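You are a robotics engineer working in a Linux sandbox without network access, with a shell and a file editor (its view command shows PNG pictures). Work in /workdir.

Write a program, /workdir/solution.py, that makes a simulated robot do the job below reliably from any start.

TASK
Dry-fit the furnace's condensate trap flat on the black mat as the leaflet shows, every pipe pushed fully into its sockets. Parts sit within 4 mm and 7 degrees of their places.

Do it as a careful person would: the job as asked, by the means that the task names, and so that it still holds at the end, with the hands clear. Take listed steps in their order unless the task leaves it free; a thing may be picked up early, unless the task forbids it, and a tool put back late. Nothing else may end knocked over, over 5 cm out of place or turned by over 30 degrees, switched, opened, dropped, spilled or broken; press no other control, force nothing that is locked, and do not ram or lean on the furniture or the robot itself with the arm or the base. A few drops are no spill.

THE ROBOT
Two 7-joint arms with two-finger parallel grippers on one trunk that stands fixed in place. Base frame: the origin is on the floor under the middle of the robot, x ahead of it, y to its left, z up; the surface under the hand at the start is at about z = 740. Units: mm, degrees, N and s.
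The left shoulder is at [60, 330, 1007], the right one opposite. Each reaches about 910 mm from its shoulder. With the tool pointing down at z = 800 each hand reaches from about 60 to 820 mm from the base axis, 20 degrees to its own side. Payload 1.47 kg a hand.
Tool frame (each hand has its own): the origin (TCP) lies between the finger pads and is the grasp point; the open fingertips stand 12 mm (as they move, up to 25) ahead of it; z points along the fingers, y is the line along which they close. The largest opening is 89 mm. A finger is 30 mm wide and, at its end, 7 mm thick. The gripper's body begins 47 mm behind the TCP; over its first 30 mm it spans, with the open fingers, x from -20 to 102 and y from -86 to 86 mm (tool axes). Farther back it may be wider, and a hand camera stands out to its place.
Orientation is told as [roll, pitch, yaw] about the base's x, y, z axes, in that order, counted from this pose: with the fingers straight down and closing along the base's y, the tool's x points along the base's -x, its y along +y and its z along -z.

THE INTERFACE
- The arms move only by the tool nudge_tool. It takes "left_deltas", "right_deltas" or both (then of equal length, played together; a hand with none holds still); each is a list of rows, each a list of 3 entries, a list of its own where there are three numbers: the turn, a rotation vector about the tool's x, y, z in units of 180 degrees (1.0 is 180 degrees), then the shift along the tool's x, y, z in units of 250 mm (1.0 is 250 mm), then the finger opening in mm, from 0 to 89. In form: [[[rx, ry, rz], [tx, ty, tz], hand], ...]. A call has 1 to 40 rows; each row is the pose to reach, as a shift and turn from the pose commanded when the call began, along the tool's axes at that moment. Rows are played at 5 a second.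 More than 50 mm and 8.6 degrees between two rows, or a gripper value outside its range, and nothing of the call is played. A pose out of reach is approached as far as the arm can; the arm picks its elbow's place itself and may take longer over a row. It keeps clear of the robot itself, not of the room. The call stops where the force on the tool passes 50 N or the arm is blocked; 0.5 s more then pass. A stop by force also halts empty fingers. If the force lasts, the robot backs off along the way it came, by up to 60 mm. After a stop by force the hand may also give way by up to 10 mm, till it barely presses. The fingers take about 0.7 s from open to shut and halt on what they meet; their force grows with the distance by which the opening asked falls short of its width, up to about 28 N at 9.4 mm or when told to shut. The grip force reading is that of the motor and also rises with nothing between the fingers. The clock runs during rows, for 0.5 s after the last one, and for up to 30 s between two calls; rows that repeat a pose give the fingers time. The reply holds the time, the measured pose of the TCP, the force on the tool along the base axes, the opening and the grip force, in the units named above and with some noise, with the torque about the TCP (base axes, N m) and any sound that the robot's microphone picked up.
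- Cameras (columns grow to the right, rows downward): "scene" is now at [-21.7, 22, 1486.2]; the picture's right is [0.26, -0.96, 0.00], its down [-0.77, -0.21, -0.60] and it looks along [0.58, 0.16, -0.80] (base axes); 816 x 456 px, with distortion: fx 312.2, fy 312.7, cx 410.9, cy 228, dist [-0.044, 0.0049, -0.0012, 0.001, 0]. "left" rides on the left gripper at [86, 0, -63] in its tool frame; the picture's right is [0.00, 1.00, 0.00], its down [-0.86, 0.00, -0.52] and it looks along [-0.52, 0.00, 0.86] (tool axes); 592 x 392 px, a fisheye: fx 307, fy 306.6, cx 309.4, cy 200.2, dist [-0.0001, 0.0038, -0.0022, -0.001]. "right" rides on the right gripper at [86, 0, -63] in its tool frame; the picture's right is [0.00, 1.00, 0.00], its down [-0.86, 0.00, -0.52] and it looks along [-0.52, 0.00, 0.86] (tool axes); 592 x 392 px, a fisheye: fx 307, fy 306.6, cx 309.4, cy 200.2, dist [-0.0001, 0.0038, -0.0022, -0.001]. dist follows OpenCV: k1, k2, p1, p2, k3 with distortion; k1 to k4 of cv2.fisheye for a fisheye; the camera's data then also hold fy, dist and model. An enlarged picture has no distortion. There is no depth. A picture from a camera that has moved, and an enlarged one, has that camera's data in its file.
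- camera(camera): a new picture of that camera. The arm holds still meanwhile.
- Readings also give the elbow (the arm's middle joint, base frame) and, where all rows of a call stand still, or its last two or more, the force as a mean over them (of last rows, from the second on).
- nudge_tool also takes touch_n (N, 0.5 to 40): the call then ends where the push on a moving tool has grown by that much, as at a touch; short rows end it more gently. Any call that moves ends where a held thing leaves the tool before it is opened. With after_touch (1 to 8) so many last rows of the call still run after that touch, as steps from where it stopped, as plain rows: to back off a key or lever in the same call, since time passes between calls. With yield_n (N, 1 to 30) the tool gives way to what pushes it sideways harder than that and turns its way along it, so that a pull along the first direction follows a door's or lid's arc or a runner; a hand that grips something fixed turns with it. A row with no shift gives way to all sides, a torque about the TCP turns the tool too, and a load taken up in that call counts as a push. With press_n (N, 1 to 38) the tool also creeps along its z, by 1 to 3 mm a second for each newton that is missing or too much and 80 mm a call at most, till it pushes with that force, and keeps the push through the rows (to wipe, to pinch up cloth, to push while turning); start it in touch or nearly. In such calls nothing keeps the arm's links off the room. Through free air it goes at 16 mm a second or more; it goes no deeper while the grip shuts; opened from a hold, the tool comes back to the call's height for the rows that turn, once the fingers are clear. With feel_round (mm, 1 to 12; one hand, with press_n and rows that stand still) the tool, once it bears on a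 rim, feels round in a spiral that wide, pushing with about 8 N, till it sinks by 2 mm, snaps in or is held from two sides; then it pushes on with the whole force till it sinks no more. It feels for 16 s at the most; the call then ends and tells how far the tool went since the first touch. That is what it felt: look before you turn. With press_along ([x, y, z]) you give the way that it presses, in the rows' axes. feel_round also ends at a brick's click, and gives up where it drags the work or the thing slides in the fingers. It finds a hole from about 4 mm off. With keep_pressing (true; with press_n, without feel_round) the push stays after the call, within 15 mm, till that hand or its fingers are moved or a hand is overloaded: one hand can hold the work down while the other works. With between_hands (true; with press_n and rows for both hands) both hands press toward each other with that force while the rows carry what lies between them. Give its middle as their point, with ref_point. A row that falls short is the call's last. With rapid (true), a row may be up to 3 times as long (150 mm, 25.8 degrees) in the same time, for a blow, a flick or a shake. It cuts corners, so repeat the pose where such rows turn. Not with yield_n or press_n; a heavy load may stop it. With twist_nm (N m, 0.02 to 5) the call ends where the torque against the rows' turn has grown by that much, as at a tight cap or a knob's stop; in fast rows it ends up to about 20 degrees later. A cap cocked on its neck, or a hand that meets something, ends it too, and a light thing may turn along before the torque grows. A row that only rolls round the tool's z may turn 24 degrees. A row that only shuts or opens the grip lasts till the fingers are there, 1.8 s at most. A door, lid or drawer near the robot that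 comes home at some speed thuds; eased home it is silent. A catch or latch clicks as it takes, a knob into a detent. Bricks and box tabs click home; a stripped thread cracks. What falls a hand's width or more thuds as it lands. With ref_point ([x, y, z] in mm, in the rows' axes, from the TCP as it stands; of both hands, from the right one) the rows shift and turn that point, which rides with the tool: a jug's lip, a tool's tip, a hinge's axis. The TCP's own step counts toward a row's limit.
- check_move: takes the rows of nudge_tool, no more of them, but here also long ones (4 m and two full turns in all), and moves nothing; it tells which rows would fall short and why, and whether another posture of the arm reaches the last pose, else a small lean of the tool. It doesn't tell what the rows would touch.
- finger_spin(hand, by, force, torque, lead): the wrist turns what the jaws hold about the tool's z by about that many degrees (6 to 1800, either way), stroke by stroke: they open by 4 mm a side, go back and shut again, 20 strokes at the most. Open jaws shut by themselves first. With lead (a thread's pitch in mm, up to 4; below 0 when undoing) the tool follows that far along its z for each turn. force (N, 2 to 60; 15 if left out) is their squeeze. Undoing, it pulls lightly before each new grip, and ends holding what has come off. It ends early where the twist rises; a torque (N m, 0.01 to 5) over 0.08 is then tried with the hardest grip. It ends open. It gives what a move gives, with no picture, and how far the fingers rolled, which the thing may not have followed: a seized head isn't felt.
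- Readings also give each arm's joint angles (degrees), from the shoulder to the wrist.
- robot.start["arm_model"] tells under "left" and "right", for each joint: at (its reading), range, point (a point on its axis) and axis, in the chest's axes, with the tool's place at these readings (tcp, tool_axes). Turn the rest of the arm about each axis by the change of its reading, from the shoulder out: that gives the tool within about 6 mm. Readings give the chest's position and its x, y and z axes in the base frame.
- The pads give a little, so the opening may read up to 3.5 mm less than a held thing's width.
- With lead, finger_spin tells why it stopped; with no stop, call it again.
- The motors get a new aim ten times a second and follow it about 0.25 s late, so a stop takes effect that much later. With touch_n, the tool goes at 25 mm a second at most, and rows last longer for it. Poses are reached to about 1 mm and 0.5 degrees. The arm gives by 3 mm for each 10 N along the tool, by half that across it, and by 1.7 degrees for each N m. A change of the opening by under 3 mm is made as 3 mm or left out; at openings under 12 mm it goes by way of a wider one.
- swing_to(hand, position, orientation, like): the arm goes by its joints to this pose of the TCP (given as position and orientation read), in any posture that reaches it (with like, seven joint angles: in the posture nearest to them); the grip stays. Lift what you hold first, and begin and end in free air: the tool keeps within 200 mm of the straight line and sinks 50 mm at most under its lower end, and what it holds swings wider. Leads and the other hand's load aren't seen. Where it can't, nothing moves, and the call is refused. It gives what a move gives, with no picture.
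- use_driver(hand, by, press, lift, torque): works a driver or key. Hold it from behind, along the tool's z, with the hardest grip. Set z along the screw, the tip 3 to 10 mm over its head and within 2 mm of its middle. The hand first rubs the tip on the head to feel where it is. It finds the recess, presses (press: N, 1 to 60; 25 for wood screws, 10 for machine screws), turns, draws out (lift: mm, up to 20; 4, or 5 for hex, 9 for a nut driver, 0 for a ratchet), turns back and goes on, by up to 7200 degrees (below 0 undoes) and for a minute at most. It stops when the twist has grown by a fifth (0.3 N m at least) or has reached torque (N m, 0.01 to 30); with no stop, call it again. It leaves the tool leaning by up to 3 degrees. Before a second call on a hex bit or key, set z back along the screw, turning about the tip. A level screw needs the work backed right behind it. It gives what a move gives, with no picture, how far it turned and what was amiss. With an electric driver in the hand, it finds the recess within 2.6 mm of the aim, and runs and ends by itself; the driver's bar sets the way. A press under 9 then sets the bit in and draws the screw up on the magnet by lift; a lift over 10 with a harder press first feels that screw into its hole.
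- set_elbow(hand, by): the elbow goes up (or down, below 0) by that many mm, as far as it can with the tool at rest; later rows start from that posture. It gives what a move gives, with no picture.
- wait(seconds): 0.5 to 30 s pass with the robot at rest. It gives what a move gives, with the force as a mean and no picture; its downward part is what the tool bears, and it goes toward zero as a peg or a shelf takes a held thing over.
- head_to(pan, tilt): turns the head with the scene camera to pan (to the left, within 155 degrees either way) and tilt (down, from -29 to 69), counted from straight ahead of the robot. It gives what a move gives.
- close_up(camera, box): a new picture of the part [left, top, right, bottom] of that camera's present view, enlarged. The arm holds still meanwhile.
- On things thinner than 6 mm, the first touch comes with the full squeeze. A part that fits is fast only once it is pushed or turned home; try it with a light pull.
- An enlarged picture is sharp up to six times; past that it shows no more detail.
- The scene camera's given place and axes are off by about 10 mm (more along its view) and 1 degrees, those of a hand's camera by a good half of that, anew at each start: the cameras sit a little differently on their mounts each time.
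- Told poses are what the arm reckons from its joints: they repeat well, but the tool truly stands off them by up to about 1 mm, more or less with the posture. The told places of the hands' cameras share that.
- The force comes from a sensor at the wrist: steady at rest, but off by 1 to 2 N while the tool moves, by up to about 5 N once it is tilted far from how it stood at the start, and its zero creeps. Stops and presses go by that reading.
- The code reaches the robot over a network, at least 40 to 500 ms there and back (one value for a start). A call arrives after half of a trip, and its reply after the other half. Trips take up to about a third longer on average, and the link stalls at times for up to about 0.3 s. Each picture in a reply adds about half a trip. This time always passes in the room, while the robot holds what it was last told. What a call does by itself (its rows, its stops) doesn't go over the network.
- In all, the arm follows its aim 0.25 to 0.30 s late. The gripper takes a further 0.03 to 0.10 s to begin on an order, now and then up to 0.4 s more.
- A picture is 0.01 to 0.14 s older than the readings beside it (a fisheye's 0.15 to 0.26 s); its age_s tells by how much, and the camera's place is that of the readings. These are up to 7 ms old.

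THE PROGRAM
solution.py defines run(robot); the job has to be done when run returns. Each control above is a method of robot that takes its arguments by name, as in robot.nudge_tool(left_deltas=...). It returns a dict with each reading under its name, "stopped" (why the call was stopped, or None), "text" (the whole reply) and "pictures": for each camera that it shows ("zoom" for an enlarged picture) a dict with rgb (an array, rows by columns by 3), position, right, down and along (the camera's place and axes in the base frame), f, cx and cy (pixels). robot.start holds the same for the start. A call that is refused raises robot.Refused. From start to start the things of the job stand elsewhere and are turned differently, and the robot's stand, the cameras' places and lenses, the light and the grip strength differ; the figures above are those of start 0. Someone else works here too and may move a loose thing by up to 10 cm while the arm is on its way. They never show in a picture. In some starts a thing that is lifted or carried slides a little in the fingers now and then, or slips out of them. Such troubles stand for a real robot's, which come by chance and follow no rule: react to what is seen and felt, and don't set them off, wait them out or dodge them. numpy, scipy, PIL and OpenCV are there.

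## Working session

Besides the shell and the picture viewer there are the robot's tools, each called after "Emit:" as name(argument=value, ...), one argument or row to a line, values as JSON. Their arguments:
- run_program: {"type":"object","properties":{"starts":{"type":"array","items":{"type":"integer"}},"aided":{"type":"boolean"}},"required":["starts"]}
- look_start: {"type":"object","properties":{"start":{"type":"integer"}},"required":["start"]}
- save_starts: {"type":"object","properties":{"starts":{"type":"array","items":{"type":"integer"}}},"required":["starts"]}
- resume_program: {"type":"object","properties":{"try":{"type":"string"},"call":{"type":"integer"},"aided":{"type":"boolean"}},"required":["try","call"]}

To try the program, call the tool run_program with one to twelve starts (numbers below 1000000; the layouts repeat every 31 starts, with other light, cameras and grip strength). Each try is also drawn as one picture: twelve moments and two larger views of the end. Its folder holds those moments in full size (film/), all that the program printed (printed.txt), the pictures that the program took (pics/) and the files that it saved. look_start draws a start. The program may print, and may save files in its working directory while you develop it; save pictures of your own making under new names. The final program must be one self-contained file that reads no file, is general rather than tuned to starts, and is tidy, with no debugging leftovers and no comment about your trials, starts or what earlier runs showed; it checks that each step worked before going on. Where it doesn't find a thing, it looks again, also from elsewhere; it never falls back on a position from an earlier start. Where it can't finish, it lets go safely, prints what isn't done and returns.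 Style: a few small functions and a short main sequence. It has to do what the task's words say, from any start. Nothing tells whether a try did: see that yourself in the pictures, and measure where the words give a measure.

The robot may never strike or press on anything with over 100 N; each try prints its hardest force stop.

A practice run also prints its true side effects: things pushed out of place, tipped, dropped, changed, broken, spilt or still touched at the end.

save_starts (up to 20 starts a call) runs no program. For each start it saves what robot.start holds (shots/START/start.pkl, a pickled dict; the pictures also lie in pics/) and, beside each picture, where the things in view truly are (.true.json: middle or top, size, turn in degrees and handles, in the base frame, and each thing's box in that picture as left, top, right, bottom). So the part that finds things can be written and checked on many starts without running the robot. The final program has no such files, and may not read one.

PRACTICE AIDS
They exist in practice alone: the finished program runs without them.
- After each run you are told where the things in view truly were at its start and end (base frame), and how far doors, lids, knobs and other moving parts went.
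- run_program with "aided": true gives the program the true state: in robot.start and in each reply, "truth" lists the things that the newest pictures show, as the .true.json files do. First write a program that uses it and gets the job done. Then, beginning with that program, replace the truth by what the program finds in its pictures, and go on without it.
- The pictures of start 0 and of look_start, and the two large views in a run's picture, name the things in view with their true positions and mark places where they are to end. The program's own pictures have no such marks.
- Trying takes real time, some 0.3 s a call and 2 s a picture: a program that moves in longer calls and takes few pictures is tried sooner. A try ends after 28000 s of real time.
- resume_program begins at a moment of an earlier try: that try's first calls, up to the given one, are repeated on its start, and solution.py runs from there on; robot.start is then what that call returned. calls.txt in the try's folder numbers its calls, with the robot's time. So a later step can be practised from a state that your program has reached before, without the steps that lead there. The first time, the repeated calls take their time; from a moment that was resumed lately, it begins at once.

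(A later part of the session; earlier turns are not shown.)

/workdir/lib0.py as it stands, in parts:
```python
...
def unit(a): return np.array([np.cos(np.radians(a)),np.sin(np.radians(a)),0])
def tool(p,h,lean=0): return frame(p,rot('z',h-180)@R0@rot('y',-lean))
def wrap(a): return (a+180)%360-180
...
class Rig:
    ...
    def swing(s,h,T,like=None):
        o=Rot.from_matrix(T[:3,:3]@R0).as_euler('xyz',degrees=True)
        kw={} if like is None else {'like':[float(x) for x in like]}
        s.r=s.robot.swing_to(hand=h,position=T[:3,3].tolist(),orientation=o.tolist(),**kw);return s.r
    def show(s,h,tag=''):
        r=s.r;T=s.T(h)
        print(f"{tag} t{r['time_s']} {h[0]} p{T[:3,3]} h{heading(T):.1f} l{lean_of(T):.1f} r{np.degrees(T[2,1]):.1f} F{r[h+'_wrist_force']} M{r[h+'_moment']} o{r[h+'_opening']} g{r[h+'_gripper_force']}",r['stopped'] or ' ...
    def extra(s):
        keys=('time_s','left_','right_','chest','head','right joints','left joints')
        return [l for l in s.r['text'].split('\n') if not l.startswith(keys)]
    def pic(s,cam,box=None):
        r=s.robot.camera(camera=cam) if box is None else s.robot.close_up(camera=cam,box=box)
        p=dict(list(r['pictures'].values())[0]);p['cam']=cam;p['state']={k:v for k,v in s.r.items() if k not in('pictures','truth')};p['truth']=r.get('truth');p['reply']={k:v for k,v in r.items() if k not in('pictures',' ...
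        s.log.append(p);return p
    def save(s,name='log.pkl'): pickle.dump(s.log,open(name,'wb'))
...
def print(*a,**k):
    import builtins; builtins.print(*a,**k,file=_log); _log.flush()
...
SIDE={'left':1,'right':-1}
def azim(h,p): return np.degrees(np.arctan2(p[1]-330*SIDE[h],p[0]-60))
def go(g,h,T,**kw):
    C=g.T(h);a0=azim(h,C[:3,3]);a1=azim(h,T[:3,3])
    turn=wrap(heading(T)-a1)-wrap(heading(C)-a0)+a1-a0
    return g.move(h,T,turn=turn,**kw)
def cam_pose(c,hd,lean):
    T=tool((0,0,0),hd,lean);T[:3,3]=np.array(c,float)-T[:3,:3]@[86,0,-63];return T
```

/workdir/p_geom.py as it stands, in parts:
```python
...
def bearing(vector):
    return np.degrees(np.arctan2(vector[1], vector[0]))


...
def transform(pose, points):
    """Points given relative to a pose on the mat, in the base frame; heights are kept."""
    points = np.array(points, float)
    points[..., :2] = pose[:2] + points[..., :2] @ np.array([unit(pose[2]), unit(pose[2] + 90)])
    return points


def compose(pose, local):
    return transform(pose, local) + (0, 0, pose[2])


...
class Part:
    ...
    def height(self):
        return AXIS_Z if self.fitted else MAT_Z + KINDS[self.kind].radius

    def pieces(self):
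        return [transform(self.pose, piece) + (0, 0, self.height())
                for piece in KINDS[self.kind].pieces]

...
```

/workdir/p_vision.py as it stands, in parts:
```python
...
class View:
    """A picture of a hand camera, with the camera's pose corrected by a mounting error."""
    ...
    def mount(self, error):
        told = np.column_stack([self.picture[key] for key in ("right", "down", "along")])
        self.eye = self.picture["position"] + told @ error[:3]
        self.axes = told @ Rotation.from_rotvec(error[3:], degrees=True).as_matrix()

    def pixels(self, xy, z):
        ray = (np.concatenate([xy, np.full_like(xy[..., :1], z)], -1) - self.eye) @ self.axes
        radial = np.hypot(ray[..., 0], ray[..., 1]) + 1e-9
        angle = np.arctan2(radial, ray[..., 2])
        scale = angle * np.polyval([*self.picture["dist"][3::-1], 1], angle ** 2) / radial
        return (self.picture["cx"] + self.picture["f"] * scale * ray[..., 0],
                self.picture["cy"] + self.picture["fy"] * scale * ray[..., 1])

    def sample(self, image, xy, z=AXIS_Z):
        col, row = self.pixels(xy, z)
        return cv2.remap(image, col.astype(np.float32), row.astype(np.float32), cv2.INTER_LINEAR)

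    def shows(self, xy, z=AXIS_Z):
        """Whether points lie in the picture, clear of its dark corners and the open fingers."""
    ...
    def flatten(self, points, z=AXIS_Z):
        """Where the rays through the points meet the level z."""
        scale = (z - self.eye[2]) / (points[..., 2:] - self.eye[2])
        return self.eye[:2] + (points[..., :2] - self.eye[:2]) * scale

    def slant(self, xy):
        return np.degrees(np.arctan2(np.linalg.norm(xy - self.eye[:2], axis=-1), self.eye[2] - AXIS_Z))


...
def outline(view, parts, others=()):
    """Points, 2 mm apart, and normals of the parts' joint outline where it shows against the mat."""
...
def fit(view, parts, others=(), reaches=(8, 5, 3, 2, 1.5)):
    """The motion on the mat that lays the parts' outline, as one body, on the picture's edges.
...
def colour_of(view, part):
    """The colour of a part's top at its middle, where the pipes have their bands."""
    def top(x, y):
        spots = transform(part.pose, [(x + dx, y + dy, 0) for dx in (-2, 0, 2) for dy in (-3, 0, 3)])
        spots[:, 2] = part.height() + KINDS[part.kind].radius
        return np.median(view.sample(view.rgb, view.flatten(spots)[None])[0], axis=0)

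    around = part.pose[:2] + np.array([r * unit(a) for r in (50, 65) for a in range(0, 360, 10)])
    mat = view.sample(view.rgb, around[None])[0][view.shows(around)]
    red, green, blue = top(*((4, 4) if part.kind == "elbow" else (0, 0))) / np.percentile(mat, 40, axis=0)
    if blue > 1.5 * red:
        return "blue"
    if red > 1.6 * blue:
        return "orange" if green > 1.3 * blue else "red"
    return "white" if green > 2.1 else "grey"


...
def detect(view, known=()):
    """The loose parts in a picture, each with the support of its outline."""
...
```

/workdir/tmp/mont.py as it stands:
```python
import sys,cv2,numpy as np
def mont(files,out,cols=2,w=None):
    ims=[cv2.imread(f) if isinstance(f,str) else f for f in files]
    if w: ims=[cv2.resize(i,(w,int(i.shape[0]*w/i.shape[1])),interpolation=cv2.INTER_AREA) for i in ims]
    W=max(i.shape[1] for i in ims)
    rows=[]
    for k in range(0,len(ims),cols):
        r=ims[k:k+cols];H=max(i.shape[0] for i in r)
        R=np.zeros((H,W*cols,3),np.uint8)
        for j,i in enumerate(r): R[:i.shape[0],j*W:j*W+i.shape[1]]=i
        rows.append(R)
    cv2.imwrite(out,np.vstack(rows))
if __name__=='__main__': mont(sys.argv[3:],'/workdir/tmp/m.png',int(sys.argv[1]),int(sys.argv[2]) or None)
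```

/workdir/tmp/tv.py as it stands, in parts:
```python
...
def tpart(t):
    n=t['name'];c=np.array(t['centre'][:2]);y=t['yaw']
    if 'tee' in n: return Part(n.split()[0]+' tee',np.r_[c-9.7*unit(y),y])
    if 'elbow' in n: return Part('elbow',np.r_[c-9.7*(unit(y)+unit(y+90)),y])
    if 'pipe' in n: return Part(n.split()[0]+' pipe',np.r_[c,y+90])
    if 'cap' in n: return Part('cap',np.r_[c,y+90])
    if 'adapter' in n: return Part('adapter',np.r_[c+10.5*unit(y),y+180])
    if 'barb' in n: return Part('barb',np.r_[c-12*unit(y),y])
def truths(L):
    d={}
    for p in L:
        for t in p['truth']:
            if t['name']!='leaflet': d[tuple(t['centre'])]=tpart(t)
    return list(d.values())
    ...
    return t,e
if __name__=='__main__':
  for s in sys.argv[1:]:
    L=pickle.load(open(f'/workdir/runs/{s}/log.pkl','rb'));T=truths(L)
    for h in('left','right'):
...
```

```bash
cd /workdir
cat > exp.py <<'E'
def run(robot):
    g=Rig(robot)
    for h,s in SIDE.items():
        g.swing(h,tool((380,s*420,1000),0),[-15,-15,0,115,0,80,0]);g.show(h);print(g.r[h+'_joint angles'])
    for h,s in SIDE.items():
        for i,(c,hd,ln) in enumerate((((580,430,1120),90,-20),((580,230,1120),90,-20),((540,280,1060),0,-8),((580,370,1080),-90,-12),((580,90,1120),-90,-20))):
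            go(g,h,cam_pose((c[0],s*c[1],c[2]),s*hd,ln));g.show(h);print(g.r[h+'_joint angles'],g.extra())
            if i in(1,3): g.pic(h)['tag']='early'
            g.r=robot.wait(seconds=1);g.show(h)
            g.pic(h)['tag']='survey'
        tr={}
        for p in g.log:
            for t in p['truth']: tr[tuple(t['centre'])]=t
        todo=[t for t in tr.values() if t['name']!='leaflet' and t['centre'][1]*s>0 and t['centre'][0]<680 and ('short' not in t['name']) and 'medium' not in t['name']]
        for t in todo[:3]:
            c=np.array(t['centre']);go(g,h,cam_pose(c+(0,0,180)+40*unit(s*90),s*90,0),hold=3)
            g.pic(h)['tag']='look'
        for t in tr.values():
            if 'cap' in t['name'] and t['centre'][1]*s>0:
                c=np.array(t['centre'])
                for d in(0,180):
                    e=c+(0,0,170)+110*unit(t['yaw']+90+d)
                    if e[0]<700:
                        go(g,h,cam_pose(e,t['yaw']+90+d if abs(wrap(t['yaw']+90+d-azim(h,c)))<150 else t['yaw']+d,0),hold=3);g.pic(h)['tag']='cap%d'%d
        go(g,h,tool((380,s*420,1000),0));print(g.r[h+'_joint angles'],g.extra())
    g.save()
E
cat lib0.py exp.py > solution.py
```

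```text
(no output)
```

Emit:
run_program(
  starts=[1,2,4,7,8,12,13,14],
  aided=true,
)

```text
start 1: the program ran to its end; ended at 91 s after 52 calls; force stops 0; side effects: none; picture: runs/010_start1/film.png
truly, at the start (base frame, mm): grey trap tee middle [493.0, -104.0, 757.0], turned 136.0 degrees; long drain pipe middle [452.0, 472.0, 753.0], turned -73.0 degrees; trap elbow middle [455.0, 15.0, 757.0], turned 121.0 degrees; short drain pipe middle [524.0, 268.0, 753.0], turned -96.0 degrees; trap elbow middle [398.0, -343.0, 757.0], turned -157.0 degrees; medium drain pipe middle [480.0, 398.0, 753.0], turned -75.0 degrees; white trap tee middle [577.0, -451.0, 757.0], turned -130.0 degrees; medium drain pipe middle [430.0, 273.0, 753.0], turned -95.0 degrees; short drain pipe middle [619.0, 355.0, 753.0], turned -101.0 degrees; hose barb middle [518.0, -301.0, 757.0], turned -85.0 degrees; short drain pipe middle [714.0, 435.0, 753.0], turned -56.0 degrees; cleanout cap middle [588.0, -232.0, 757.0], turned -70.0 degrees; short drain pipe middle [704.0, 235.0, 753.0], turned 12.0 degrees; threaded adapter middle [590.0, -321.0, 757.0], turned -60.0 degrees; leaflet middle [773.0, -31.0, 873.0], turned -89.0 degrees
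truly, at the end (base frame, mm): grey trap tee middle [493.0, -104.0, 757.0], turned 136.0 degrees; long drain pipe middle [452.0, 472.0, 753.0], turned -73.0 degrees; trap elbow middle [455.0, 15.0, 757.0], turned 121.0 degrees; short drain pipe middle [524.0, 268.0, 753.0], turned -96.0 degrees; trap elbow middle [398.0, -343.0, 757.0], turned -157.0 degrees; medium drain pipe middle [480.0, 398.0, 753.0], turned -75.0 degrees; white trap tee middle [577.0, -451.0, 757.0], turned -130.0 degrees; medium drain pipe middle [430.0, 273.0, 753.0], turned -95.0 degrees; short drain pipe middle [619.0, 355.0, 753.0], turned -101.0 degrees; hose barb middle [518.0, -301.0, 757.0], turned -85.0 degrees; short drain pipe middle [714.0, 435.0, 753.0], turned -56.0 degrees; cleanout cap middle [588.0, -232.0, 757.0], turned -70.0 degrees; short drain pipe middle [704.0, 235.0, 753.0], turned 12.0 degrees; threaded adapter middle [590.0, -321.0, 757.0], turned -60.0 degrees

start 2: the program ran to its end; ended at 96 s after 50 calls; force stops 0; side effects: none; picture: runs/010_start2/film.png
truly, at the start (base frame, mm): grey trap tee middle [514.0, -33.0, 757.0], turned -14.0 degrees; long drain pipe middle [459.0, 397.0, 753.0], turned -84.0 degrees; trap elbow middle [474.0, -154.0, 757.0], turned -118.0 degrees; short drain pipe middle [608.0, 244.0, 753.0], turned -105.0 degrees; trap elbow middle [606.0, -473.0, 757.0], turned 42.0 degrees; medium drain pipe middle [442.0, 347.0, 753.0], turned -87.0 degrees; white trap tee middle [606.0, -161.0, 757.0], turned -180.0 degrees; medium drain pipe middle [510.0, 154.0, 753.0], turned -104.0 degrees; short drain pipe middle [503.0, 238.0, 753.0], turned -99.0 degrees; hose barb middle [583.0, -387.0, 757.0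], turned -56.0 degrees; short drain pipe middle [670.0, 354.0, 753.0], turned -98.0 degrees; cleanout cap middle [589.0, -308.0, 757.0], turned -104.0 degrees; short drain pipe middle [749.0, 222.0, 753.0], turned 7.0 degrees; threaded adapter middle [516.0, -255.0, 757.0], turned -94.0 degrees
truly, at the end (base frame, mm): grey trap tee middle [514.0, -33.0, 757.0], turned -14.0 degrees; long drain pipe middle [459.0, 397.0, 753.0], turned -84.0 degrees; trap elbow middle [474.0, -154.0, 757.0], turned -118.0 degrees; short drain pipe middle [608.0, 244.0, 753.0], turned -105.0 degrees; trap elbow middle [606.0, -473.0, 757.0], turned 42.0 degrees; medium drain pipe middle [442.0, 347.0, 753.0], turned -87.0 degrees; white trap tee middle [606.0, -161.0, 757.0], turned -180.0 degrees; medium drain pipe middle [510.0, 154.0, 753.0], turned -104.0 degrees; short drain pipe middle [503.0, 238.0, 753.0], turned -99.0 degrees; hose barb middle [583.0, -387.0, 757.0], turned -56.0 degrees; short drain pipe middle [670.0, 354.0, 753.0], turned -98.0 degrees; cleanout cap middle [589.0, -308.0, 757.0], turned -104.0 degrees; short drain pipe middle [749.0, 222.0, 753.0], turned 7.0 degrees; threaded adapter middle [516.0, -255.0, 757.0], turned -94.0 degrees

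start 4: the program ran to its end; ended at 84 s after 50 calls; force stops 0; side effects: none; picture: runs/010_start4/film.png
truly, at the start (base frame, mm): grey trap tee middle [737.0, -203.0, 757.0], turned 149.0 degrees; long drain pipe middle [412.0, 459.0, 753.0], turned -93.0 degrees; trap elbow middle [694.0, -33.0, 757.0], turned -100.0 degrees; short drain pipe middle [574.0, 338.0, 753.0], turned -97.0 degrees; trap elbow middle [525.0, -138.0, 757.0], turned 97.0 degrees; medium drain pipe middle [492.0, 402.0, 753.0], turned -103.0 degrees; white trap tee middle [593.0, 101.0, 757.0], turned 74.0 degrees; medium drain pipe middle [571.0, 263.0, 753.0], turned -63.0 degrees; short drain pipe middle [610.0, 394.0, 753.0], turned -108.0 degrees; hose barb middle [442.0, -297.0, 757.0], turned -108.0 degrees; short drain pipe middle [708.0, 481.0, 753.0], turned -108.0 degrees; cleanout cap middle [612.0, -159.0, 757.0], turned -89.0 degrees; short drain pipe middle [662.0, 311.0, 753.0], turned 12.0 degrees; threaded adapter middle [522.0, -209.0, 757.0], turned -118.0 degrees
truly, at the end (base frame, mm): grey trap tee middle [737.0, -203.0, 757.0], turned 149.0 degrees; long drain pipe middle [412.0, 459.0, 753.0], turned -93.0 degrees; trap elbow middle [694.0, -33.0, 757.0], turned -100.0 degrees; short drain pipe middle [574.0, 338.0, 753.0], turned -97.0 degrees; trap elbow middle [525.0, -138.0, 757.0], turned 97.0 degrees; medium drain pipe middle [492.0, 402.0, 753.0], turned -103.0 degrees; white trap tee middle [593.0, 101.0, 757.0], turned 74.0 degrees; medium drain pipe middle [571.0, 263.0, 753.0], turned -63.0 degrees; short drain pipe middle [610.0, 394.0, 753.0], turned -108.0 degrees; hose barb middle [442.0, -297.0, 757.0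], turned -108.0 degrees; short drain pipe middle [708.0, 481.0, 753.0], turned -108.0 degrees; cleanout cap middle [612.0, -159.0, 757.0], turned -89.0 degrees; short drain pipe middle [662.0, 311.0, 753.0], turned 12.0 degrees; threaded adapter middle [522.0, -209.0, 757.0], turned -118.0 degrees

start 7: the program ran to its end; ended at 93 s after 52 calls; force stops 0; side effects: none; picture: runs/010_start7/film.png
truly, at the start (base frame, mm): grey trap tee middle [636.0, 218.0, 757.0], turned -120.0 degrees; long drain pipe middle [597.0, 553.0, 753.0], turned -100.0 degrees; trap elbow middle [645.0, 108.0, 757.0], turned -24.0 degrees; short drain pipe middle [729.0, 277.0, 753.0], turned -86.0 degrees; trap elbow middle [560.0, -313.0, 757.0], turned 170.0 degrees; medium drain pipe middle [554.0, 466.0, 753.0], turned -107.0 degrees; white trap tee middle [636.0, -10.0, 757.0], turned 31.0 degrees; medium drain pipe middle [526.0, 333.0, 753.0], turned -112.0 degrees; short drain pipe middle [670.0, 402.0, 753.0], turned -125.0 degrees; hose barb middle [663.0, -226.0, 757.0], turned -87.0 degrees; short drain pipe middle [833.0, 529.0, 753.0], turned -76.0 degrees; cleanout cap middle [768.0, -6.0, 757.0], turned -106.0 degrees; short drain pipe middle [794.0, 370.0, 753.0], turned -20.0 degrees; threaded adapter middle [653.0, -111.0, 757.0], turned -63.0 degrees
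truly, at the end (base frame, mm): grey trap tee middle [636.0, 218.0, 757.0], turned -120.0 degrees; long drain pipe middle [597.0, 553.0, 753.0], turned -100.0 degrees; trap elbow middle [645.0, 108.0, 757.0], turned -24.0 degrees; short drain pipe middle [729.0, 277.0, 753.0], turned -86.0 degrees; trap elbow middle [560.0, -313.0, 757.0], turned 170.0 degrees; medium drain pipe middle [554.0, 466.0, 753.0], turned -107.0 degrees; white trap tee middle [636.0, -10.0, 757.0], turned 31.0 degrees; medium drain pipe middle [526.0, 333.0, 753.0], turned -112.0 degrees; short drain pipe middle [670.0, 402.0, 753.0], turned -125.0 degrees; hose barb middle [663.0, -226.0, 757.0], turned -87.0 degrees; short drain pipe middle [833.0, 529.0, 753.0], turned -76.0 degrees; cleanout cap middle [768.0, -6.0, 757.0], turned -106.0 degrees; short drain pipe middle [794.0, 370.0, 753.0], turned -20.0 degrees; threaded adapter middle [653.0, -111.0, 757.0], turned -63.0 degrees

start 8: the program ran to its end; ended at 94 s after 54 calls; force stops 0; side effects: none; picture: runs/010_start8/film.png
truly, at the start (base frame, mm): grey trap tee middle [614.0, 145.0, 757.0], turned -56.0 degrees; long drain pipe middle [475.0, 451.0, 753.0], turned -112.0 degrees; trap elbow middle [468.0, -4.0, 757.0], turned -25.0 degrees; short drain pipe middle [544.0, 280.0, 753.0], turned -115.0 degrees; trap elbow middle [482.0, -119.0, 757.0], turned 141.0 degrees; medium drain pipe middle [514.0, 363.0, 753.0], turned -58.0 degrees; white trap tee middle [656.0, 19.0, 757.0], turned -131.0 degrees; medium drain pipe middle [419.0, 179.0, 753.0], turned -79.0 degrees; short drain pipe middle [612.0, 355.0, 753.0], turned -63.0 degrees; hose barb middle [432.0, -274.0, 757.0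], turned -92.0 degrees; short drain pipe middle [732.0, 409.0, 753.0], turned -75.0 degrees; cleanout cap middle [564.0, -221.0, 757.0], turned -64.0 degrees; short drain pipe middle [644.0, 260.0, 753.0], turned 9.0 degrees; threaded adapter middle [732.0, -333.0, 757.0], turned -99.0 degrees
truly, at the end (base frame, mm): grey trap tee middle [614.0, 145.0, 757.0], turned -56.0 degrees; long drain pipe middle [475.0, 451.0, 753.0], turned -112.0 degrees; trap elbow middle [468.0, -4.0, 757.0], turned -25.0 degrees; short drain pipe middle [544.0, 280.0, 753.0], turned -115.0 degrees; trap elbow middle [482.0, -119.0, 757.0], turned 141.0 degrees; medium drain pipe middle [514.0, 363.0, 753.0], turned -58.0 degrees; white trap tee middle [656.0, 19.0, 757.0], turned -131.0 degrees; medium drain pipe middle [419.0, 179.0, 753.0], turned -79.0 degrees; short drain pipe middle [612.0, 355.0, 753.0], turned -63.0 degrees; hose barb middle [432.0, -274.0, 757.0], turned -92.0 degrees; cleanout cap middle [564.0, -221.0, 757.0], turned -64.0 degrees; short drain pipe middle [644.0, 260.0, 753.0], turned 9.0 degrees; threaded adapter middle [732.0, -333.0, 757.0], turned -99.0 degrees

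start 12: the program ran to its end; ended at 84 s after 48 calls; force stops 0; side effects: none; picture: runs/010_start12/film.png
truly, at the start (base frame, mm): grey trap tee middle [683.0, 51.0, 757.0], turned -161.0 degrees; long drain pipe middle [533.0, 410.0, 753.0], turned -83.0 degrees; trap elbow middle [565.0, -458.0, 757.0], turned 111.0 degrees; short drain pipe middle [697.0, 253.0, 753.0], turned -107.0 degrees; trap elbow middle [726.0, -125.0, 757.0], turned 52.0 degrees; medium drain pipe middle [548.0, 350.0, 753.0], turned -92.0 degrees; white trap tee middle [591.0, -160.0, 757.0], turned 8.0 degrees; medium drain pipe middle [582.0, 288.0, 753.0], turned -87.0 degrees; short drain pipe middle [686.0, 312.0, 753.0], turned -88.0 degrees; hose barb middle [625.0, -369.0, 757.0], turned -116.0 degrees; short drain pipe middle [792.0, 422.0, 753.0], turned -64.0 degrees; cleanout cap middle [778.0, -260.0, 757.0], turned -115.0 degrees; short drain pipe middle [753.0, 339.0, 753.0], turned 7.0 degrees; threaded adapter middle [671.0, -267.0, 757.0], turned -67.0 degrees
truly, at the end (base frame, mm): grey trap tee middle [683.0, 51.0, 757.0], turned -161.0 degrees; long drain pipe middle [533.0, 410.0, 753.0], turned -83.0 degrees; trap elbow middle [565.0, -458.0, 757.0], turned 111.0 degrees; short drain pipe middle [697.0, 253.0, 753.0], turned -107.0 degrees; trap elbow middle [726.0, -125.0, 757.0], turned 52.0 degrees; medium drain pipe middle [548.0, 350.0, 753.0], turned -92.0 degrees; white trap tee middle [591.0, -160.0, 757.0], turned 8.0 degrees; medium drain pipe middle [582.0, 288.0, 753.0], turned -87.0 degrees; short drain pipe middle [686.0, 312.0, 753.0], turned -88.0 degrees; hose barb middle [625.0, -369.0, 757.0],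 turned -116.0 degrees; short drain pipe middle [792.0, 422.0, 753.0], turned -64.0 degrees; cleanout cap middle [778.0, -260.0, 757.0], turned -115.0 degrees; short drain pipe middle [753.0, 339.0, 753.0], turned 7.0 degrees; threaded adapter middle [671.0, -267.0, 757.0], turned -67.0 degrees

start 13: the program ran to its end; ended at 88 s after 52 calls; force stops 0; side effects: none; picture: runs/010_start13/film.png
truly, at the start (base frame, mm): grey trap tee middle [644.0, 139.0, 757.0], turned -47.0 degrees; long drain pipe middle [438.0, 560.0, 753.0], turned -79.0 degrees; trap elbow middle [492.0, -62.0, 757.0], turned 8.0 degrees; short drain pipe middle [506.0, 381.0, 753.0], turned -120.0 degrees; trap elbow middle [709.0, -25.0, 757.0], turned 46.0 degrees; medium drain pipe middle [420.0, 480.0, 753.0], turned -124.0 degrees; white trap tee middle [524.0, 135.0, 757.0], turned 134.0 degrees; medium drain pipe middle [442.0, 307.0, 753.0], turned -76.0 degrees; short drain pipe middle [623.0, 437.0, 753.0], turned -125.0 degrees; hose barb middle [488.0, -248.0, 757.0], turned -52.0 degrees; short drain pipe middle [611.0, 503.0, 753.0], turned -91.0 degrees; cleanout cap middle [670.0, -162.0, 757.0], turned -124.0 degrees; short drain pipe middle [681.0, 341.0, 753.0], turned 33.0 degrees; threaded adapter middle [589.0, -243.0, 757.0], turned -88.0 degrees
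truly, at the end (base frame, mm): grey trap tee middle [644.0, 139.0, 757.0], turned -47.0 degrees; long drain pipe middle [438.0, 560.0, 753.0], turned -79.0 degrees; trap elbow middle [492.0, -62.0, 757.0], turned 8.0 degrees; short drain pipe middle [506.0, 381.0, 753.0], turned -120.0 degrees; trap elbow middle [709.0, -25.0, 757.0], turned 46.0 degrees; medium drain pipe middle [420.0, 480.0, 753.0], turned -124.0 degrees; white trap tee middle [524.0, 135.0, 757.0], turned 134.0 degrees; medium drain pipe middle [442.0, 307.0, 753.0], turned -76.0 degrees; short drain pipe middle [623.0, 437.0, 753.0], turned -125.0 degrees; hose barb middle [488.0, -248.0, 757.0], turned -52.0 degrees; short drain pipe middle [611.0, 503.0, 753.0], turned -91.0 degrees; cleanout cap middle [670.0, -162.0, 757.0], turned -124.0 degrees; short drain pipe middle [681.0, 341.0, 753.0], turned 33.0 degrees; threaded adapter middle [589.0, -243.0, 757.0], turned -88.0 degrees

start 14: the program ran to its end; ended at 94 s after 54 calls; force stops 0; side effects: none; picture: runs/010_start14/film.png
truly, at the start (base frame, mm): grey trap tee middle [587.0, 56.0, 757.0], turned -96.0 degrees; long drain pipe middle [417.0, 380.0, 753.0], turned -93.0 degrees; trap elbow middle [478.0, 83.0, 757.0], turned 140.0 degrees; short drain pipe middle [499.0, 165.0, 753.0], turned -104.0 degrees; trap elbow middle [602.0, -146.0, 757.0], turned 103.0 degrees; medium drain pipe middle [422.0, 298.0, 753.0], turned -91.0 degrees; white trap tee middle [594.0, -28.0, 757.0], turned 114.0 degrees; medium drain pipe middle [360.0, 233.0, 753.0], turned -112.0 degrees; short drain pipe middle [558.0, 273.0, 753.0], turned -79.0 degrees; hose barb middle [449.0, -328.0, 757.0],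 turned -54.0 degrees; short drain pipe middle [609.0, 411.0, 753.0], turned -89.0 degrees; cleanout cap middle [526.0, -162.0, 757.0], turned -54.0 degrees; short drain pipe middle [614.0, 173.0, 753.0], turned 7.0 degrees; threaded adapter middle [539.0, -260.0, 757.0], turned -91.0 degrees
truly, at the end (base frame, mm): grey trap tee middle [587.0, 56.0, 757.0], turned -96.0 degrees; long drain pipe middle [417.0, 380.0, 753.0], turned -93.0 degrees; trap elbow middle [478.0, 83.0, 757.0], turned 140.0 degrees; short drain pipe middle [499.0, 165.0, 753.0], turned -104.0 degrees; trap elbow middle [602.0, -146.0, 757.0], turned 103.0 degrees; medium drain pipe middle [422.0, 298.0, 753.0], turned -91.0 degrees; white trap tee middle [594.0, -28.0, 757.0], turned 114.0 degrees; medium drain pipe middle [360.0, 233.0, 753.0], turned -112.0 degrees; short drain pipe middle [558.0, 273.0, 753.0], turned -79.0 degrees; hose barb middle [449.0, -328.0, 757.0], turned -54.0 degrees; short drain pipe middle [609.0, 411.0, 753.0], turned -89.0 degrees; cleanout cap middle [526.0, -162.0, 757.0], turned -54.0 degrees; short drain pipe middle [614.0, 173.0, 753.0], turned 7.0 degrees; threaded adapter middle [539.0, -260.0, 757.0], turned -91.0 degrees
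```

```bash
cd /workdir/tmp; cat > tc.py <<'E'
from tv import *
def rays(v,T):
    out=[]
    for t in T:
        if v.slant(t.pose[:2])>45 or not all(v.shows(p[:,:2]).all() for p in t.pieces()): continue
        r=fit(v,[t],reaches=(12,8,5,3,2,1.5,1.5))
        if r.support>0.85:
            p=compose(r.motion,t.pose);out.append(((np.r_[p[:2],t.height()]-v.eye)@v.axes,t))
    return out
def res(v,R): return np.array([v.flatten(v.eye+v.axes@r,t.height())-t.pose[:2] for r,t in R]).reshape(-1,2)
if __name__=='__main__':
  for s in sys.argv[1:]:
    L=pickle.load(open(f'/workdir/runs/{s}/log.pkl','rb'));T=truths(L)
    for h in('left','right'):
        P=[p for p in L if p['tag'] in('survey','look','early') and p['cam']==h];V=[View(p) for p in P];m=np.zeros(6)
        for it in range(2):
            R=[rays(v,T) for v in V]
            def f(m):
                for v in V: v.mount(m)
                return np.concatenate([res(v,r).ravel() for v,r,p in zip(V,R,P) if p['tag']!='early'])
            m=least_squares(f,m,loss='soft_l1').x;f(m)
        print(s,h,m.round(1),' '.join(p['tag'][0]+str(res(v,r).mean(0).round(1)).replace(' ',',',0) for p,v,r in zip(P,V,R) if len(r)).replace('  ',' '))
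E
python3 tc.py 010_start{1,2,4,7,12,13}
```

```text
010_start1 left [-2.1  2.9  5.8 -0.5 -0.1 -0.1] s[0.2 0.1] e[-0.4 1.2] s[0.5 0.7] s[-0.1 0.2] e[-0.5 -0.4] s[0.3 0. ] s[0.6 0.7] l[ 0.1 -0.4] l[0.6 0.1]
010_start1 right [-0.1  6.7  4.9  0.4 -0.2  0.1] s[ 0.4 -0.4] e[-0.2 0.1] s[ 0. -1.] s[ 0.3 -0.4] e[ 0.1 -1.8] s[ 0. -0.7] s[-0.3 -1. ] l[-0.1 -0.1] l[0.2 0.3] l[-0.5 -0.1]
010_start2 left [ 2.1 -6.8 -3.4 -0.1 -0.2  0.2] s[-0.4 0.4] e[-0.1 0.3] s[-0.1 0. ] s[-0.5 0.1] e[0.1 0.1] s[-0.2 0.1] s[-0.5 0.1] l[-0.1 -0. ]
010_start2 right [-0.5  2.  -1.8 -0.2 -0.   0.1] s[0.2 1.4] e[0.5 1. ] s[0.3 0.9] s[0.6 0.4] e[0.4 1.3] s[0.5 1.1] s[0.5 0.9] l[-0.2 0. ] l[-0.  0.2] l[-0.3 0.3]
010_start4 left [-5.9 -8.5 -2.7 -0.5 -0.1 -0.2] s[ 0.4 -0.7] e[ 0. -0.7] s[ 0.1 -1. ] s[ 0.5 -0.5] e[ 1.4 -1.4] s[ 0.7 -0.7] s[ 0.4 -0.7] l[ 0.3 -0.1] l[ 0.1 -0.8]
010_start4 right [-1.1  3.1  8.4 -0.6 -0.5 -0.5] s[-0.1 0.6] e[0.3 2.1] s[0.2 0.5] s[0.4 0.3] s[0.9 0.4] s[0.1 0.8] l[0.1 0.5] l[-0.1 -0.2] l[0.1 0.4]
010_start7 left [ 3.7  0.8 -8.6 -0.3  0.2  0.3] s[ 0.8 -0.2] e[-0.2 -2.3] s[ 0.4 -0.3] s[0.4 0. ] e[ 1.5 -0. ] s[ 1.1 -0.1] s[ 0.6 -0.2] l[-0.3 0.1] l[ 1.2 -0. ] l[-0.2 0. ]
010_start7 right [-0.4 -0.5 -1.7 -0.2  0.7  0.1] s[-0.2 0. ] e[-0.9 1.5] s[-0.4 -0.3] s[-0.6 0.2] e[-1. 0.] s[-0.8 0.5] s[-0.2 -0.3] l[0. 0.1] l[ 0.1 -0.1] l[-0.4 -0.3]
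010_start12 left [ 0.5 -0.2 11.5  0.4 -0.3  0.3] s[ 0.1 -0.2] e[-1.1 -2.8] s[-0.1 -0.1] s[-0.1 -1. ] e[ 0.7 -0.9] s[ 0.1 -0.6] s[ 0.3 -0. ] l[-0.3 -0.6]
010_start12 right [ 1.9  0.5 -8.1 -0.4  0.6 -0.1] s[ 0.5 -0.1] e[0.9 0.5] s[0.6 0.3] s[ 0.1 -0.2] e[ 1. -1.1] s[ 0.9 -0.5] s[0.7 0.6] l[ 0. -0.3] l[0.1 0.1] l[0.3 0.1]
010_start13 left [  6.3  -5.2 -14.7  -0.9   0.7  -0.2] s[-0.4 -0.7] e[ 0.7 -0.7] s[-0.3 -0.9] s[ 0.2 -0.5] e[ 1. -2.] s[-0.3 -1.2] s[ 0.1 -1.3] l[ 0.1 -0.2] l[-0.2 -0.5] l[-0. -0.3]
010_start13 right [-5.1  0.9 -7.4 -0.7  0.  -0.6] s[-0.8 -0.6] e[1.5 0.5] s[0.3 0. ] s[-0.  0.1] s[ 0.2 -0.2] l[ 0.1 -0. ] l[-0.3 0.1] l[ 0.6 -0.3]
```

```bash
cd /workdir/tmp
cat > mounts.py <<'E'
from tc import *
import os
def load(s):
    L=pickle.load(open(f'/workdir/runs/{s}/log.pkl','rb'));T=truths(L)
    fn=f'/workdir/tmp/mount_{s}.pkl'
    if os.path.exists(fn): return L,T,pickle.load(open(fn,'rb'))
    M={}
    for h in('left','right'):
        P=[p for p in L if p['tag'] in('survey','look') and p['cam']==h];V=[View(p) for p in P];m=np.zeros(6)
        for it in range(2):
            R=[rays(v,T) for v in V]
            def f(m):
                for v in V: v.mount(m[:6])
                return np.concatenate([(res(v,r)-m[6:]).ravel() for v,r in zip(V,R)]+[0.3*m[6:]])
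            m=least_squares(f,np.r_[m[:6],0,0],loss='soft_l1').x;f(m)
        M[h]=m[:6]
    pickle.dump(M,open(fn,'wb'));return L,T,M
RUNS=[f'010_start{k}' for k in(1,2,4,7,8,12,13,14)]+[f'009_start{k}' for k in(0,3,5,9)]
E
cat > tcol.py <<'E'
from mounts import *
from collections import defaultdict
for s in RUNS:
    L,T,M=load(s);D=defaultdict(list);mats=[]
    for p in L:
        if p['tag'] not in('survey','look'): continue
        view=View(p,M[p['cam']])
        for part in T:
            if view.slant(part.pose[:2])>40 or not all(view.shows(q[:,:2]).all() for q in part.pieces()): continue
            x,y=(4,4) if part.kind=='elbow' else (0,0)
            spots=transform(part.pose,[(x+dx,y+dy,0) for dx in(-2,0,2) for dy in(-3,0,3)]);spots[:,2]=part.height()+KINDS[part.kind].radius*0.9
            top=np.median(view.sample(view.rgb,view.flatten(spots)[None])[0],axis=0)
            around=part.pose[:2]+np.array([r*unit(a) for r in(50,65) for a in range(0,360,10)])
            mat=np.percentile(view.sample(view.rgb,around[None])[0][view.shows(around)],40,axis=0);mats.append(mat[1])
            r,g,b=top/mat;k=KINDS[part.kind].colour
            D[k].append((g,r/b,g/b))
    print(s,'mat %d-%d'%(min(mats),max(mats)),' | '.join(f"{k} g{min(x[0] for x in v):.1f}-{max(x[0] for x in v):.1f} r/b {min(x[1] for x in v):.1f}-{max(x[1] for x in v):.1f}"+(f" g/b {min(x[2] for x in v):.1f}-{max(x[2] for x in v):.1f}" if k in('red','orange') else '') for k,v in sorted(D.items())))
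E
python3 tcol.py
```

```text
010_start1 mat 37-71 blue g1.9-2.2 r/b 0.4-0.5 | grey g2.3-2.7 r/b 1.0-1.0 | orange g2.2-2.5 r/b 2.3-3.6 g/b 1.6-2.3 | red g1.0-1.5 r/b 2.4-4.1 g/b 1.1-1.2 | white g3.4-4.9 r/b 0.9-1.1
010_start2 mat 50-78 blue g1.8-2.1 r/b 0.5-0.5 | grey g2.5-2.7 r/b 0.9-1.0 | orange g2.2-2.7 r/b 2.3-2.8 g/b 1.6-1.8 | red g1.4-1.7 r/b 2.2-2.5 g/b 1.1-1.1 | white g3.3-4.4 r/b 1.0-1.1
010_start4 mat 43-67 blue g1.7-2.3 r/b 0.3-0.5 | grey g2.3-2.3 r/b 1.0-1.0 | orange g2.1-2.5 r/b 2.2-3.1 g/b 1.5-1.9 | red g1.3-1.6 r/b 2.5-2.7 g/b 1.1-1.1 | white g3.8-4.5 r/b 0.9-1.1
010_start7 mat 46-76 blue g1.8-2.1 r/b 0.5-0.5 | grey g2.2-2.5 r/b 0.9-1.0 | orange g2.0-2.3 r/b 3.0-3.3 g/b 1.9-2.0 | red g1.4-1.5 r/b 2.5-2.5 g/b 1.1-1.1 | white g3.3-4.1 r/b 0.9-1.1
010_start8 mat 49-73 blue g1.9-2.1 r/b 0.5-0.5 | grey g2.2-2.5 r/b 1.0-1.0 | orange g2.1-2.4 r/b 2.6-3.4 g/b 1.7-2.0 | red g1.4-1.5 r/b 2.3-2.7 g/b 1.1-1.1 | white g3.5-4.2 r/b 0.9-1.1
010_start12 mat 50-72 blue g1.9-2.2 r/b 0.4-0.5 | grey g2.2-2.3 r/b 1.0-1.0 | orange g2.1-2.5 r/b 2.4-3.4 g/b 1.6-2.0 | red g1.4-1.6 r/b 2.2-2.6 g/b 1.1-1.1 | white g3.6-4.2 r/b 0.9-1.1
010_start13 mat 46-72 blue g1.9-2.2 r/b 0.4-0.5 | grey g2.2-2.6 r/b 0.9-1.0 | orange g2.1-2.5 r/b 2.5-3.0 g/b 1.6-1.8 | red g1.6-1.7 r/b 2.3-2.3 g/b 1.0-1.1 | white g3.6-4.6 r/b 0.9-1.1
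010_start14 mat 42-69 blue g1.8-2.2 r/b 0.4-0.5 | grey g2.3-2.6 r/b 0.9-1.0 | orange g2.0-2.4 r/b 2.3-3.5 g/b 1.5-2.1 | red g1.2-1.8 r/b 2.3-3.1 g/b 1.1-1.1 | white g3.6-4.6 r/b 0.9-1.1
009_start0 mat 46-75 blue g1.9-2.1 r/b 0.4-0.5 | grey g2.2-2.6 r/b 0.9-1.0 | orange g2.1-2.5 r/b 2.2-3.0 g/b 1.5-1.9 | red g1.5-1.5 r/b 2.5-2.5 g/b 1.1-1.1 | white g3.4-4.3 r/b 0.9-1.1
009_start3 mat 43-67 blue g1.7-2.2 r/b 0.3-0.5 | grey g1.7-2.3 r/b 1.0-1.0 | orange g2.0-2.5 r/b 2.5-3.7 g/b 1.7-2.2 | red g1.2-1.6 r/b 2.2-2.7 g/b 1.0-1.1 | white g3.6-4.7 r/b 0.9-1.1
009_start5 mat 45-78 blue g1.7-2.1 r/b 0.4-0.5 | grey g2.3-2.5 r/b 0.9-1.0 | orange g2.2-2.6 r/b 2.2-3.1 g/b 1.6-2.0 | red g1.4-1.4 r/b 2.2-2.4 g/b 1.1-1.1 | white g3.6-4.5 r/b 0.9-1.1
009_start9 mat 46-68 blue g1.7-2.1 r/b 0.4-0.5 | grey g2.2-2.5 r/b 1.0-1.0 | orange g2.2-2.6 r/b 2.2-3.3 g/b 1.5-2.0 | red g1.3-1.3 r/b 2.7-2.7 g/b 1.1-1.1 | white g3.7-4.4 r/b 0.9-1.1
```

```bash
cd /workdir/tmp; cat > capv.py <<'E'
from mounts import *
from mont import mont
ims=[]
for s in RUNS[:8]:
    L,T,M=load(s);cap=[t for t in T if t.kind=='cap'][0]
    for p in L:
        if p['tag'].startswith('cap'):
            v=View(p,M[p['cam']]);c,r=v.pixels(cap.pose[None,:2],AXIS_Z);c,r=int(c[0]),int(r[0])
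            im=cv2.resize(np.pad(p['rgb'],((50,50),(50,50),(0,0)))[r:r+100,c:c+100,::-1],(200,200),interpolation=cv2.INTER_CUBIC).copy()
            cv2.putText(im,s[9:]+p['tag'],(2,14),0,0.5,(0,255,255),1);ims.append(im)
mont(ims,'m.png',6)
E
python3 capv.py
```

```text
(no output)
```

View /workdir/tmp/m.png

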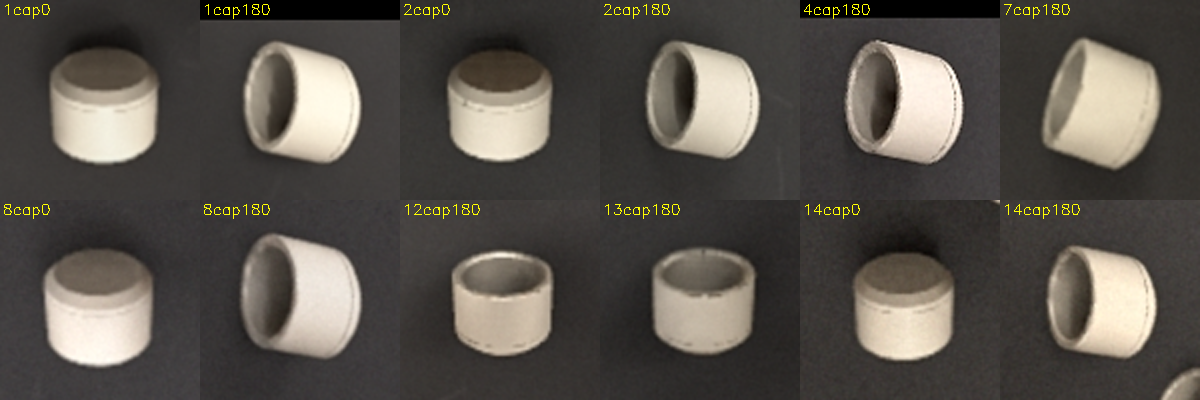

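```bash
cd /workdir; sed -i 's/green > 2.1 else/green > 3.0 else/' p_vision.py; cd tmp; cat > td.py <<'E'
from mounts import *
from mont import mont
from multiprocessing import Pool
def one(s):
    L,T,M=load(s);out=[];ims=[];seen={id(t):[] for t in T}
    for p in L:
        if p['tag'] not in('survey','look'): continue
        v=View(p,M[p['cam']]);got=[]
        for part,sup in detect(v):
            t,e=err(part,T)
            if part.kind=='cap': e[2]=(e[2]+90)%180-90
            if t.kind!=part.kind or np.abs(e[:2]).max()>5 or abs(e[2])>8:
                near=np.abs(e[:2]).max()<40
                out.append(f"{p['tag'][0]}:{part.kind}/{t.kind if near else '-'} s{sup:.2f} sl{v.slant(part.pose[:2]):.0f}"+(f' e{e.round(0)}' if t.kind==part.kind and near else ''))
                im=p['rgb'][:,:,::-1].copy();pts,_=outline(v,[part]);c,r=v.pixels(pts,AXIS_Z)
                im[r.astype(int),c.astype(int)]=(0,0,255);c,r=v.pixels(part.pose[None,:2],AXIS_Z);c,r=int(c[0]),int(r[0])
                im=np.pad(im,((60,60),(60,60),(0,0)))[r:r+120,c:c+120].copy();cv2.putText(im,'%s %.2f'%(part.kind[:6],sup),(1,10),0,0.35,(0,255,255),1);ims.append(im)
            elif p['tag']=='survey': seen[id(t)].append(sup)
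            got.append(t)
        out+=[f"MISS {p['tag'][0]}:{t.kind} sl{v.slant(t.pose[:2]):.0f}" for t in T if t not in got and v.slant(t.pose[:2])<36 and all(v.shows(q[:,:2]).all() for q in t.pieces())]
    return s+' '+'; '.join(out)+'  WEAK '+str([(t.kind,np.round(seen[id(t)],2).tolist()) for t in T if max(seen[id(t)],default=0)<0.88]),ims
if __name__=='__main__':
    I=[]
    for txt,ims in Pool(2).map(one,RUNS[:8]): print(txt);I+=ims
    if I: mont(I[:80],'m.png',10)
E
export OMP_NUM_THREADS=1; time python3 td.py
```

```text
010_start1 s:short pipe/short pipe s0.67 sl34 e[  3. -11.  -0.]; s:white tee/- s0.70 sl39; s:cap/short pipe s0.68 sl19; l:short pipe/- s0.76 sl42; s:white tee/- s0.75 sl34; s:adapter/- s0.69 sl18; l:short pipe/- s0.71 sl44  WEAK []
010_start2 s:grey tee/grey tee s0.72 sl38 e[-3. -9. -0.]; s:cap/short pipe s0.66 sl30; s:adapter/medium pipe s0.65 sl38; s:short pipe/- s0.86 sl34; s:cap/- s0.71 sl40  WEAK []
010_start4 s:cap/elbow s0.76 sl40; s:long pipe/long pipe s0.95 sl36 e[-5. -0. -0.]; s:cap/- s0.74 sl33; s:adapter/elbow s0.74 sl39; MISS l:cap sl26; l:adapter/elbow s0.76 sl43  WEAK []
010_start7 s:cap/elbow s0.97 sl40; s:cap/white tee s0.69 sl42; l:cap/cap s0.78 sl38 e[-0.  0.  9.]; l:cap/elbow s0.77 sl34  WEAK []
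010_start8 s:elbow/white tee s0.82 sl31; s:cap/white tee s0.73 sl28; s:elbow/white tee s0.95 sl42; s:cap/short pipe s0.93 sl19; s:cap/- s0.67 sl41; l:elbow/- s0.77 sl42; s:cap/elbow s0.89 sl41; l:short pipe/- s0.65 sl41; l:elbow/- s0.68 sl43  WEAK [('barb', [0.86, 0.83, 0.68])]
010_start12 s:short pipe/long pipe s0.91 sl29; s:adapter/elbow s1.00 sl42; MISS s:cap sl28; s:cap/cap s0.83 sl34 e[ 0. -1. 85.]; s:cap/adapter s0.82 sl22; s:short pipe/- s0.67 sl40  WEAK [('grey tee', [0.84, 0.86, 0.68, 0.83]), ('cap', [])]
010_start13 s:elbow/white tee s0.97 sl40; s:short pipe/medium pipe s0.82 sl26; s:cap/elbow s0.73 sl37; s:short pipe/long pipe s0.99 sl34; s:short pipe/medium pipe s0.78 sl34; s:short pipe/short pipe s0.77 sl40 e[-8.  4. -0.]; l:adapter/- s0.68 sl42; s:adapter/elbow s0.76 sl32  WEAK []
010_start14 s:cap/medium pipe s0.80 sl32; s:short pipe/- s0.71 sl40; s:cap/medium pipe s0.93 sl33; s:short pipe/long pipe s0.76 sl41; s:cap/medium pipe s0.68 sl34; s:cap/cap s0.88 sl36 e[-0. -2. 84.]; s:cap/elbow s0.93 sl40; s:elbow/white tee s0.78 sl39; s:cap/white tee s0.74 sl40; s:cap/adapter s0.90 sl18; s:cap/adapter s0.81 sl26  WEAK []
real	1m14.619s
user	2m25.311s
sys	0m0.223s
```

View /workdir/tmp/m.png

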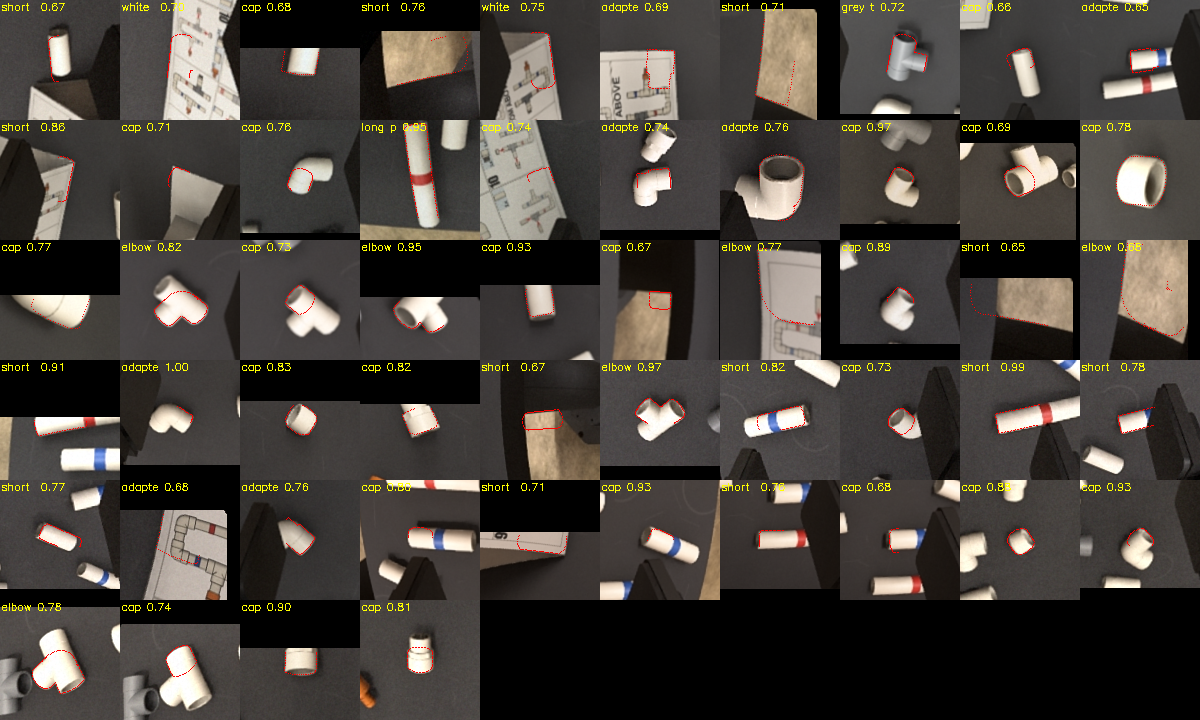

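```bash
cd /workdir/tmp; cat > lay.py <<'E'
from tv import *
import json,glob
for s in range(16):
    d={}
    for f in glob.glob(f'../shots/{s}/pics/*.true.json'):
        j=json.load(open(f));j=j if isinstance(j,list) else j.get('things',j)
        for t in j: d[tuple(t['centre'])]=t
    for r in glob.glob(f'../runs/0[01][09]_start{s}/log.pkl'):
        for p in pickle.load(open(r,'rb')):
            for t in p['truth']: d[tuple(t['centre'])]=t
    lf=[t for t in d.values() if t['name']=='leaflet'];T=[tpart(t) for t in d.values() if t['name']!='leaflet'];T=[t for t in T if t]
    if s==0: print(lf)
    out=[]
    if lf:
        l=lf[0];n=unit(l['yaw']+90);c=np.array(l['centre'][:2]);dep=min(l['size'][:2])
        for t in T:
            P=np.vstack(t.pieces())[:,:2]-c;dd=np.hypot(np.maximum(-P@n-dep/2,0),np.maximum(np.abs(P@unit(l['yaw']))-210,0)).min()
            if dd<70: out.append(f'{t.kind} {dd:.0f}')
    far=[]
    for t in T:
        v=min((t.pose[:2]-(60,330*k) for k in(1,-1)),key=np.linalg.norm)
        if np.linalg.norm(v)>700: far.append(f'{t.kind} r{np.linalg.norm(v):.0f} a{(t.pose[2]-bearing(v)+90)%180-90:.0f}')
    print(s,len(T),lf and (l['centre'][:2],l['yaw']+90),'NEAR',out,'FAR',far,'minx %.0f'%min(np.vstack(t.pieces())[:,0].min() for t in T))
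E
python3 lay.py
```

```text
[{'name': 'leaflet', 'centre': [887.0, 259.0, 873.0], 'size': [420.0, 193.0, 265.0], 'yaw': -99.0, 'tilt': 0, 'foot_top_z': [740.0, 1005.0]}]
0 14 ([887.0, 259.0], -9.0) NEAR ['short pipe 69'] FAR ['cap r739 a-41'] minx 362
1 14 ([773.0, -31.0], 1.0) NEAR ['short pipe 25'] FAR [] minx 364
2 14 ([839.0, -67.0], -17.0) NEAR ['white tee 63', 'short pipe 53'] FAR [] minx 393
3 14 ([1011.0, 82.0], 5.0) NEAR [] FAR ['grey tee r719 a10', 'cap r795 a-55', 'adapter r781 a-86'] minx 448
4 14 ([885.0, 118.0], 12.0) NEAR ['short pipe 68'] FAR [] minx 346
5 14 ([826.0, 12.0], 0.0) NEAR ['grey tee 33'] FAR [] minx 311
6 14 [] NEAR [] FAR [] minx 409
7 14 ([983.0, 85.0], 14.0) NEAR [] FAR ['short pipe r798 a-0', 'cap r779 a-41', 'short pipe r735 a67'] minx 479
8 14 ([908.0, 43.0], 13.0) NEAR [] FAR [] minx 372
9 14 ([1000.0, 107.0], 13.0) NEAR ['short pipe 43'] FAR ['white tee r707 a50', 'cap r730 a-36', 'short pipe r749 a-57'] minx 480
10 14 [] NEAR [] FAR [] minx 350
11 14 [] NEAR [] FAR ['short pipe r736 a-62'] minx 414
12 14 ([980.0, 10.0], 16.0) NEAR [] FAR ['short pipe r738 a19', 'cap r721 a-31'] minx 467
13 14 ([909.0, 254.0], -7.0) NEAR [] FAR ['elbow r712 a22'] minx 372
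14 14 ([856.0, 47.0], -6.0) NEAR [] FAR [] minx 313
15 14 [] NEAR [] FAR ['short pipe r709 a-74'] minx 426
```

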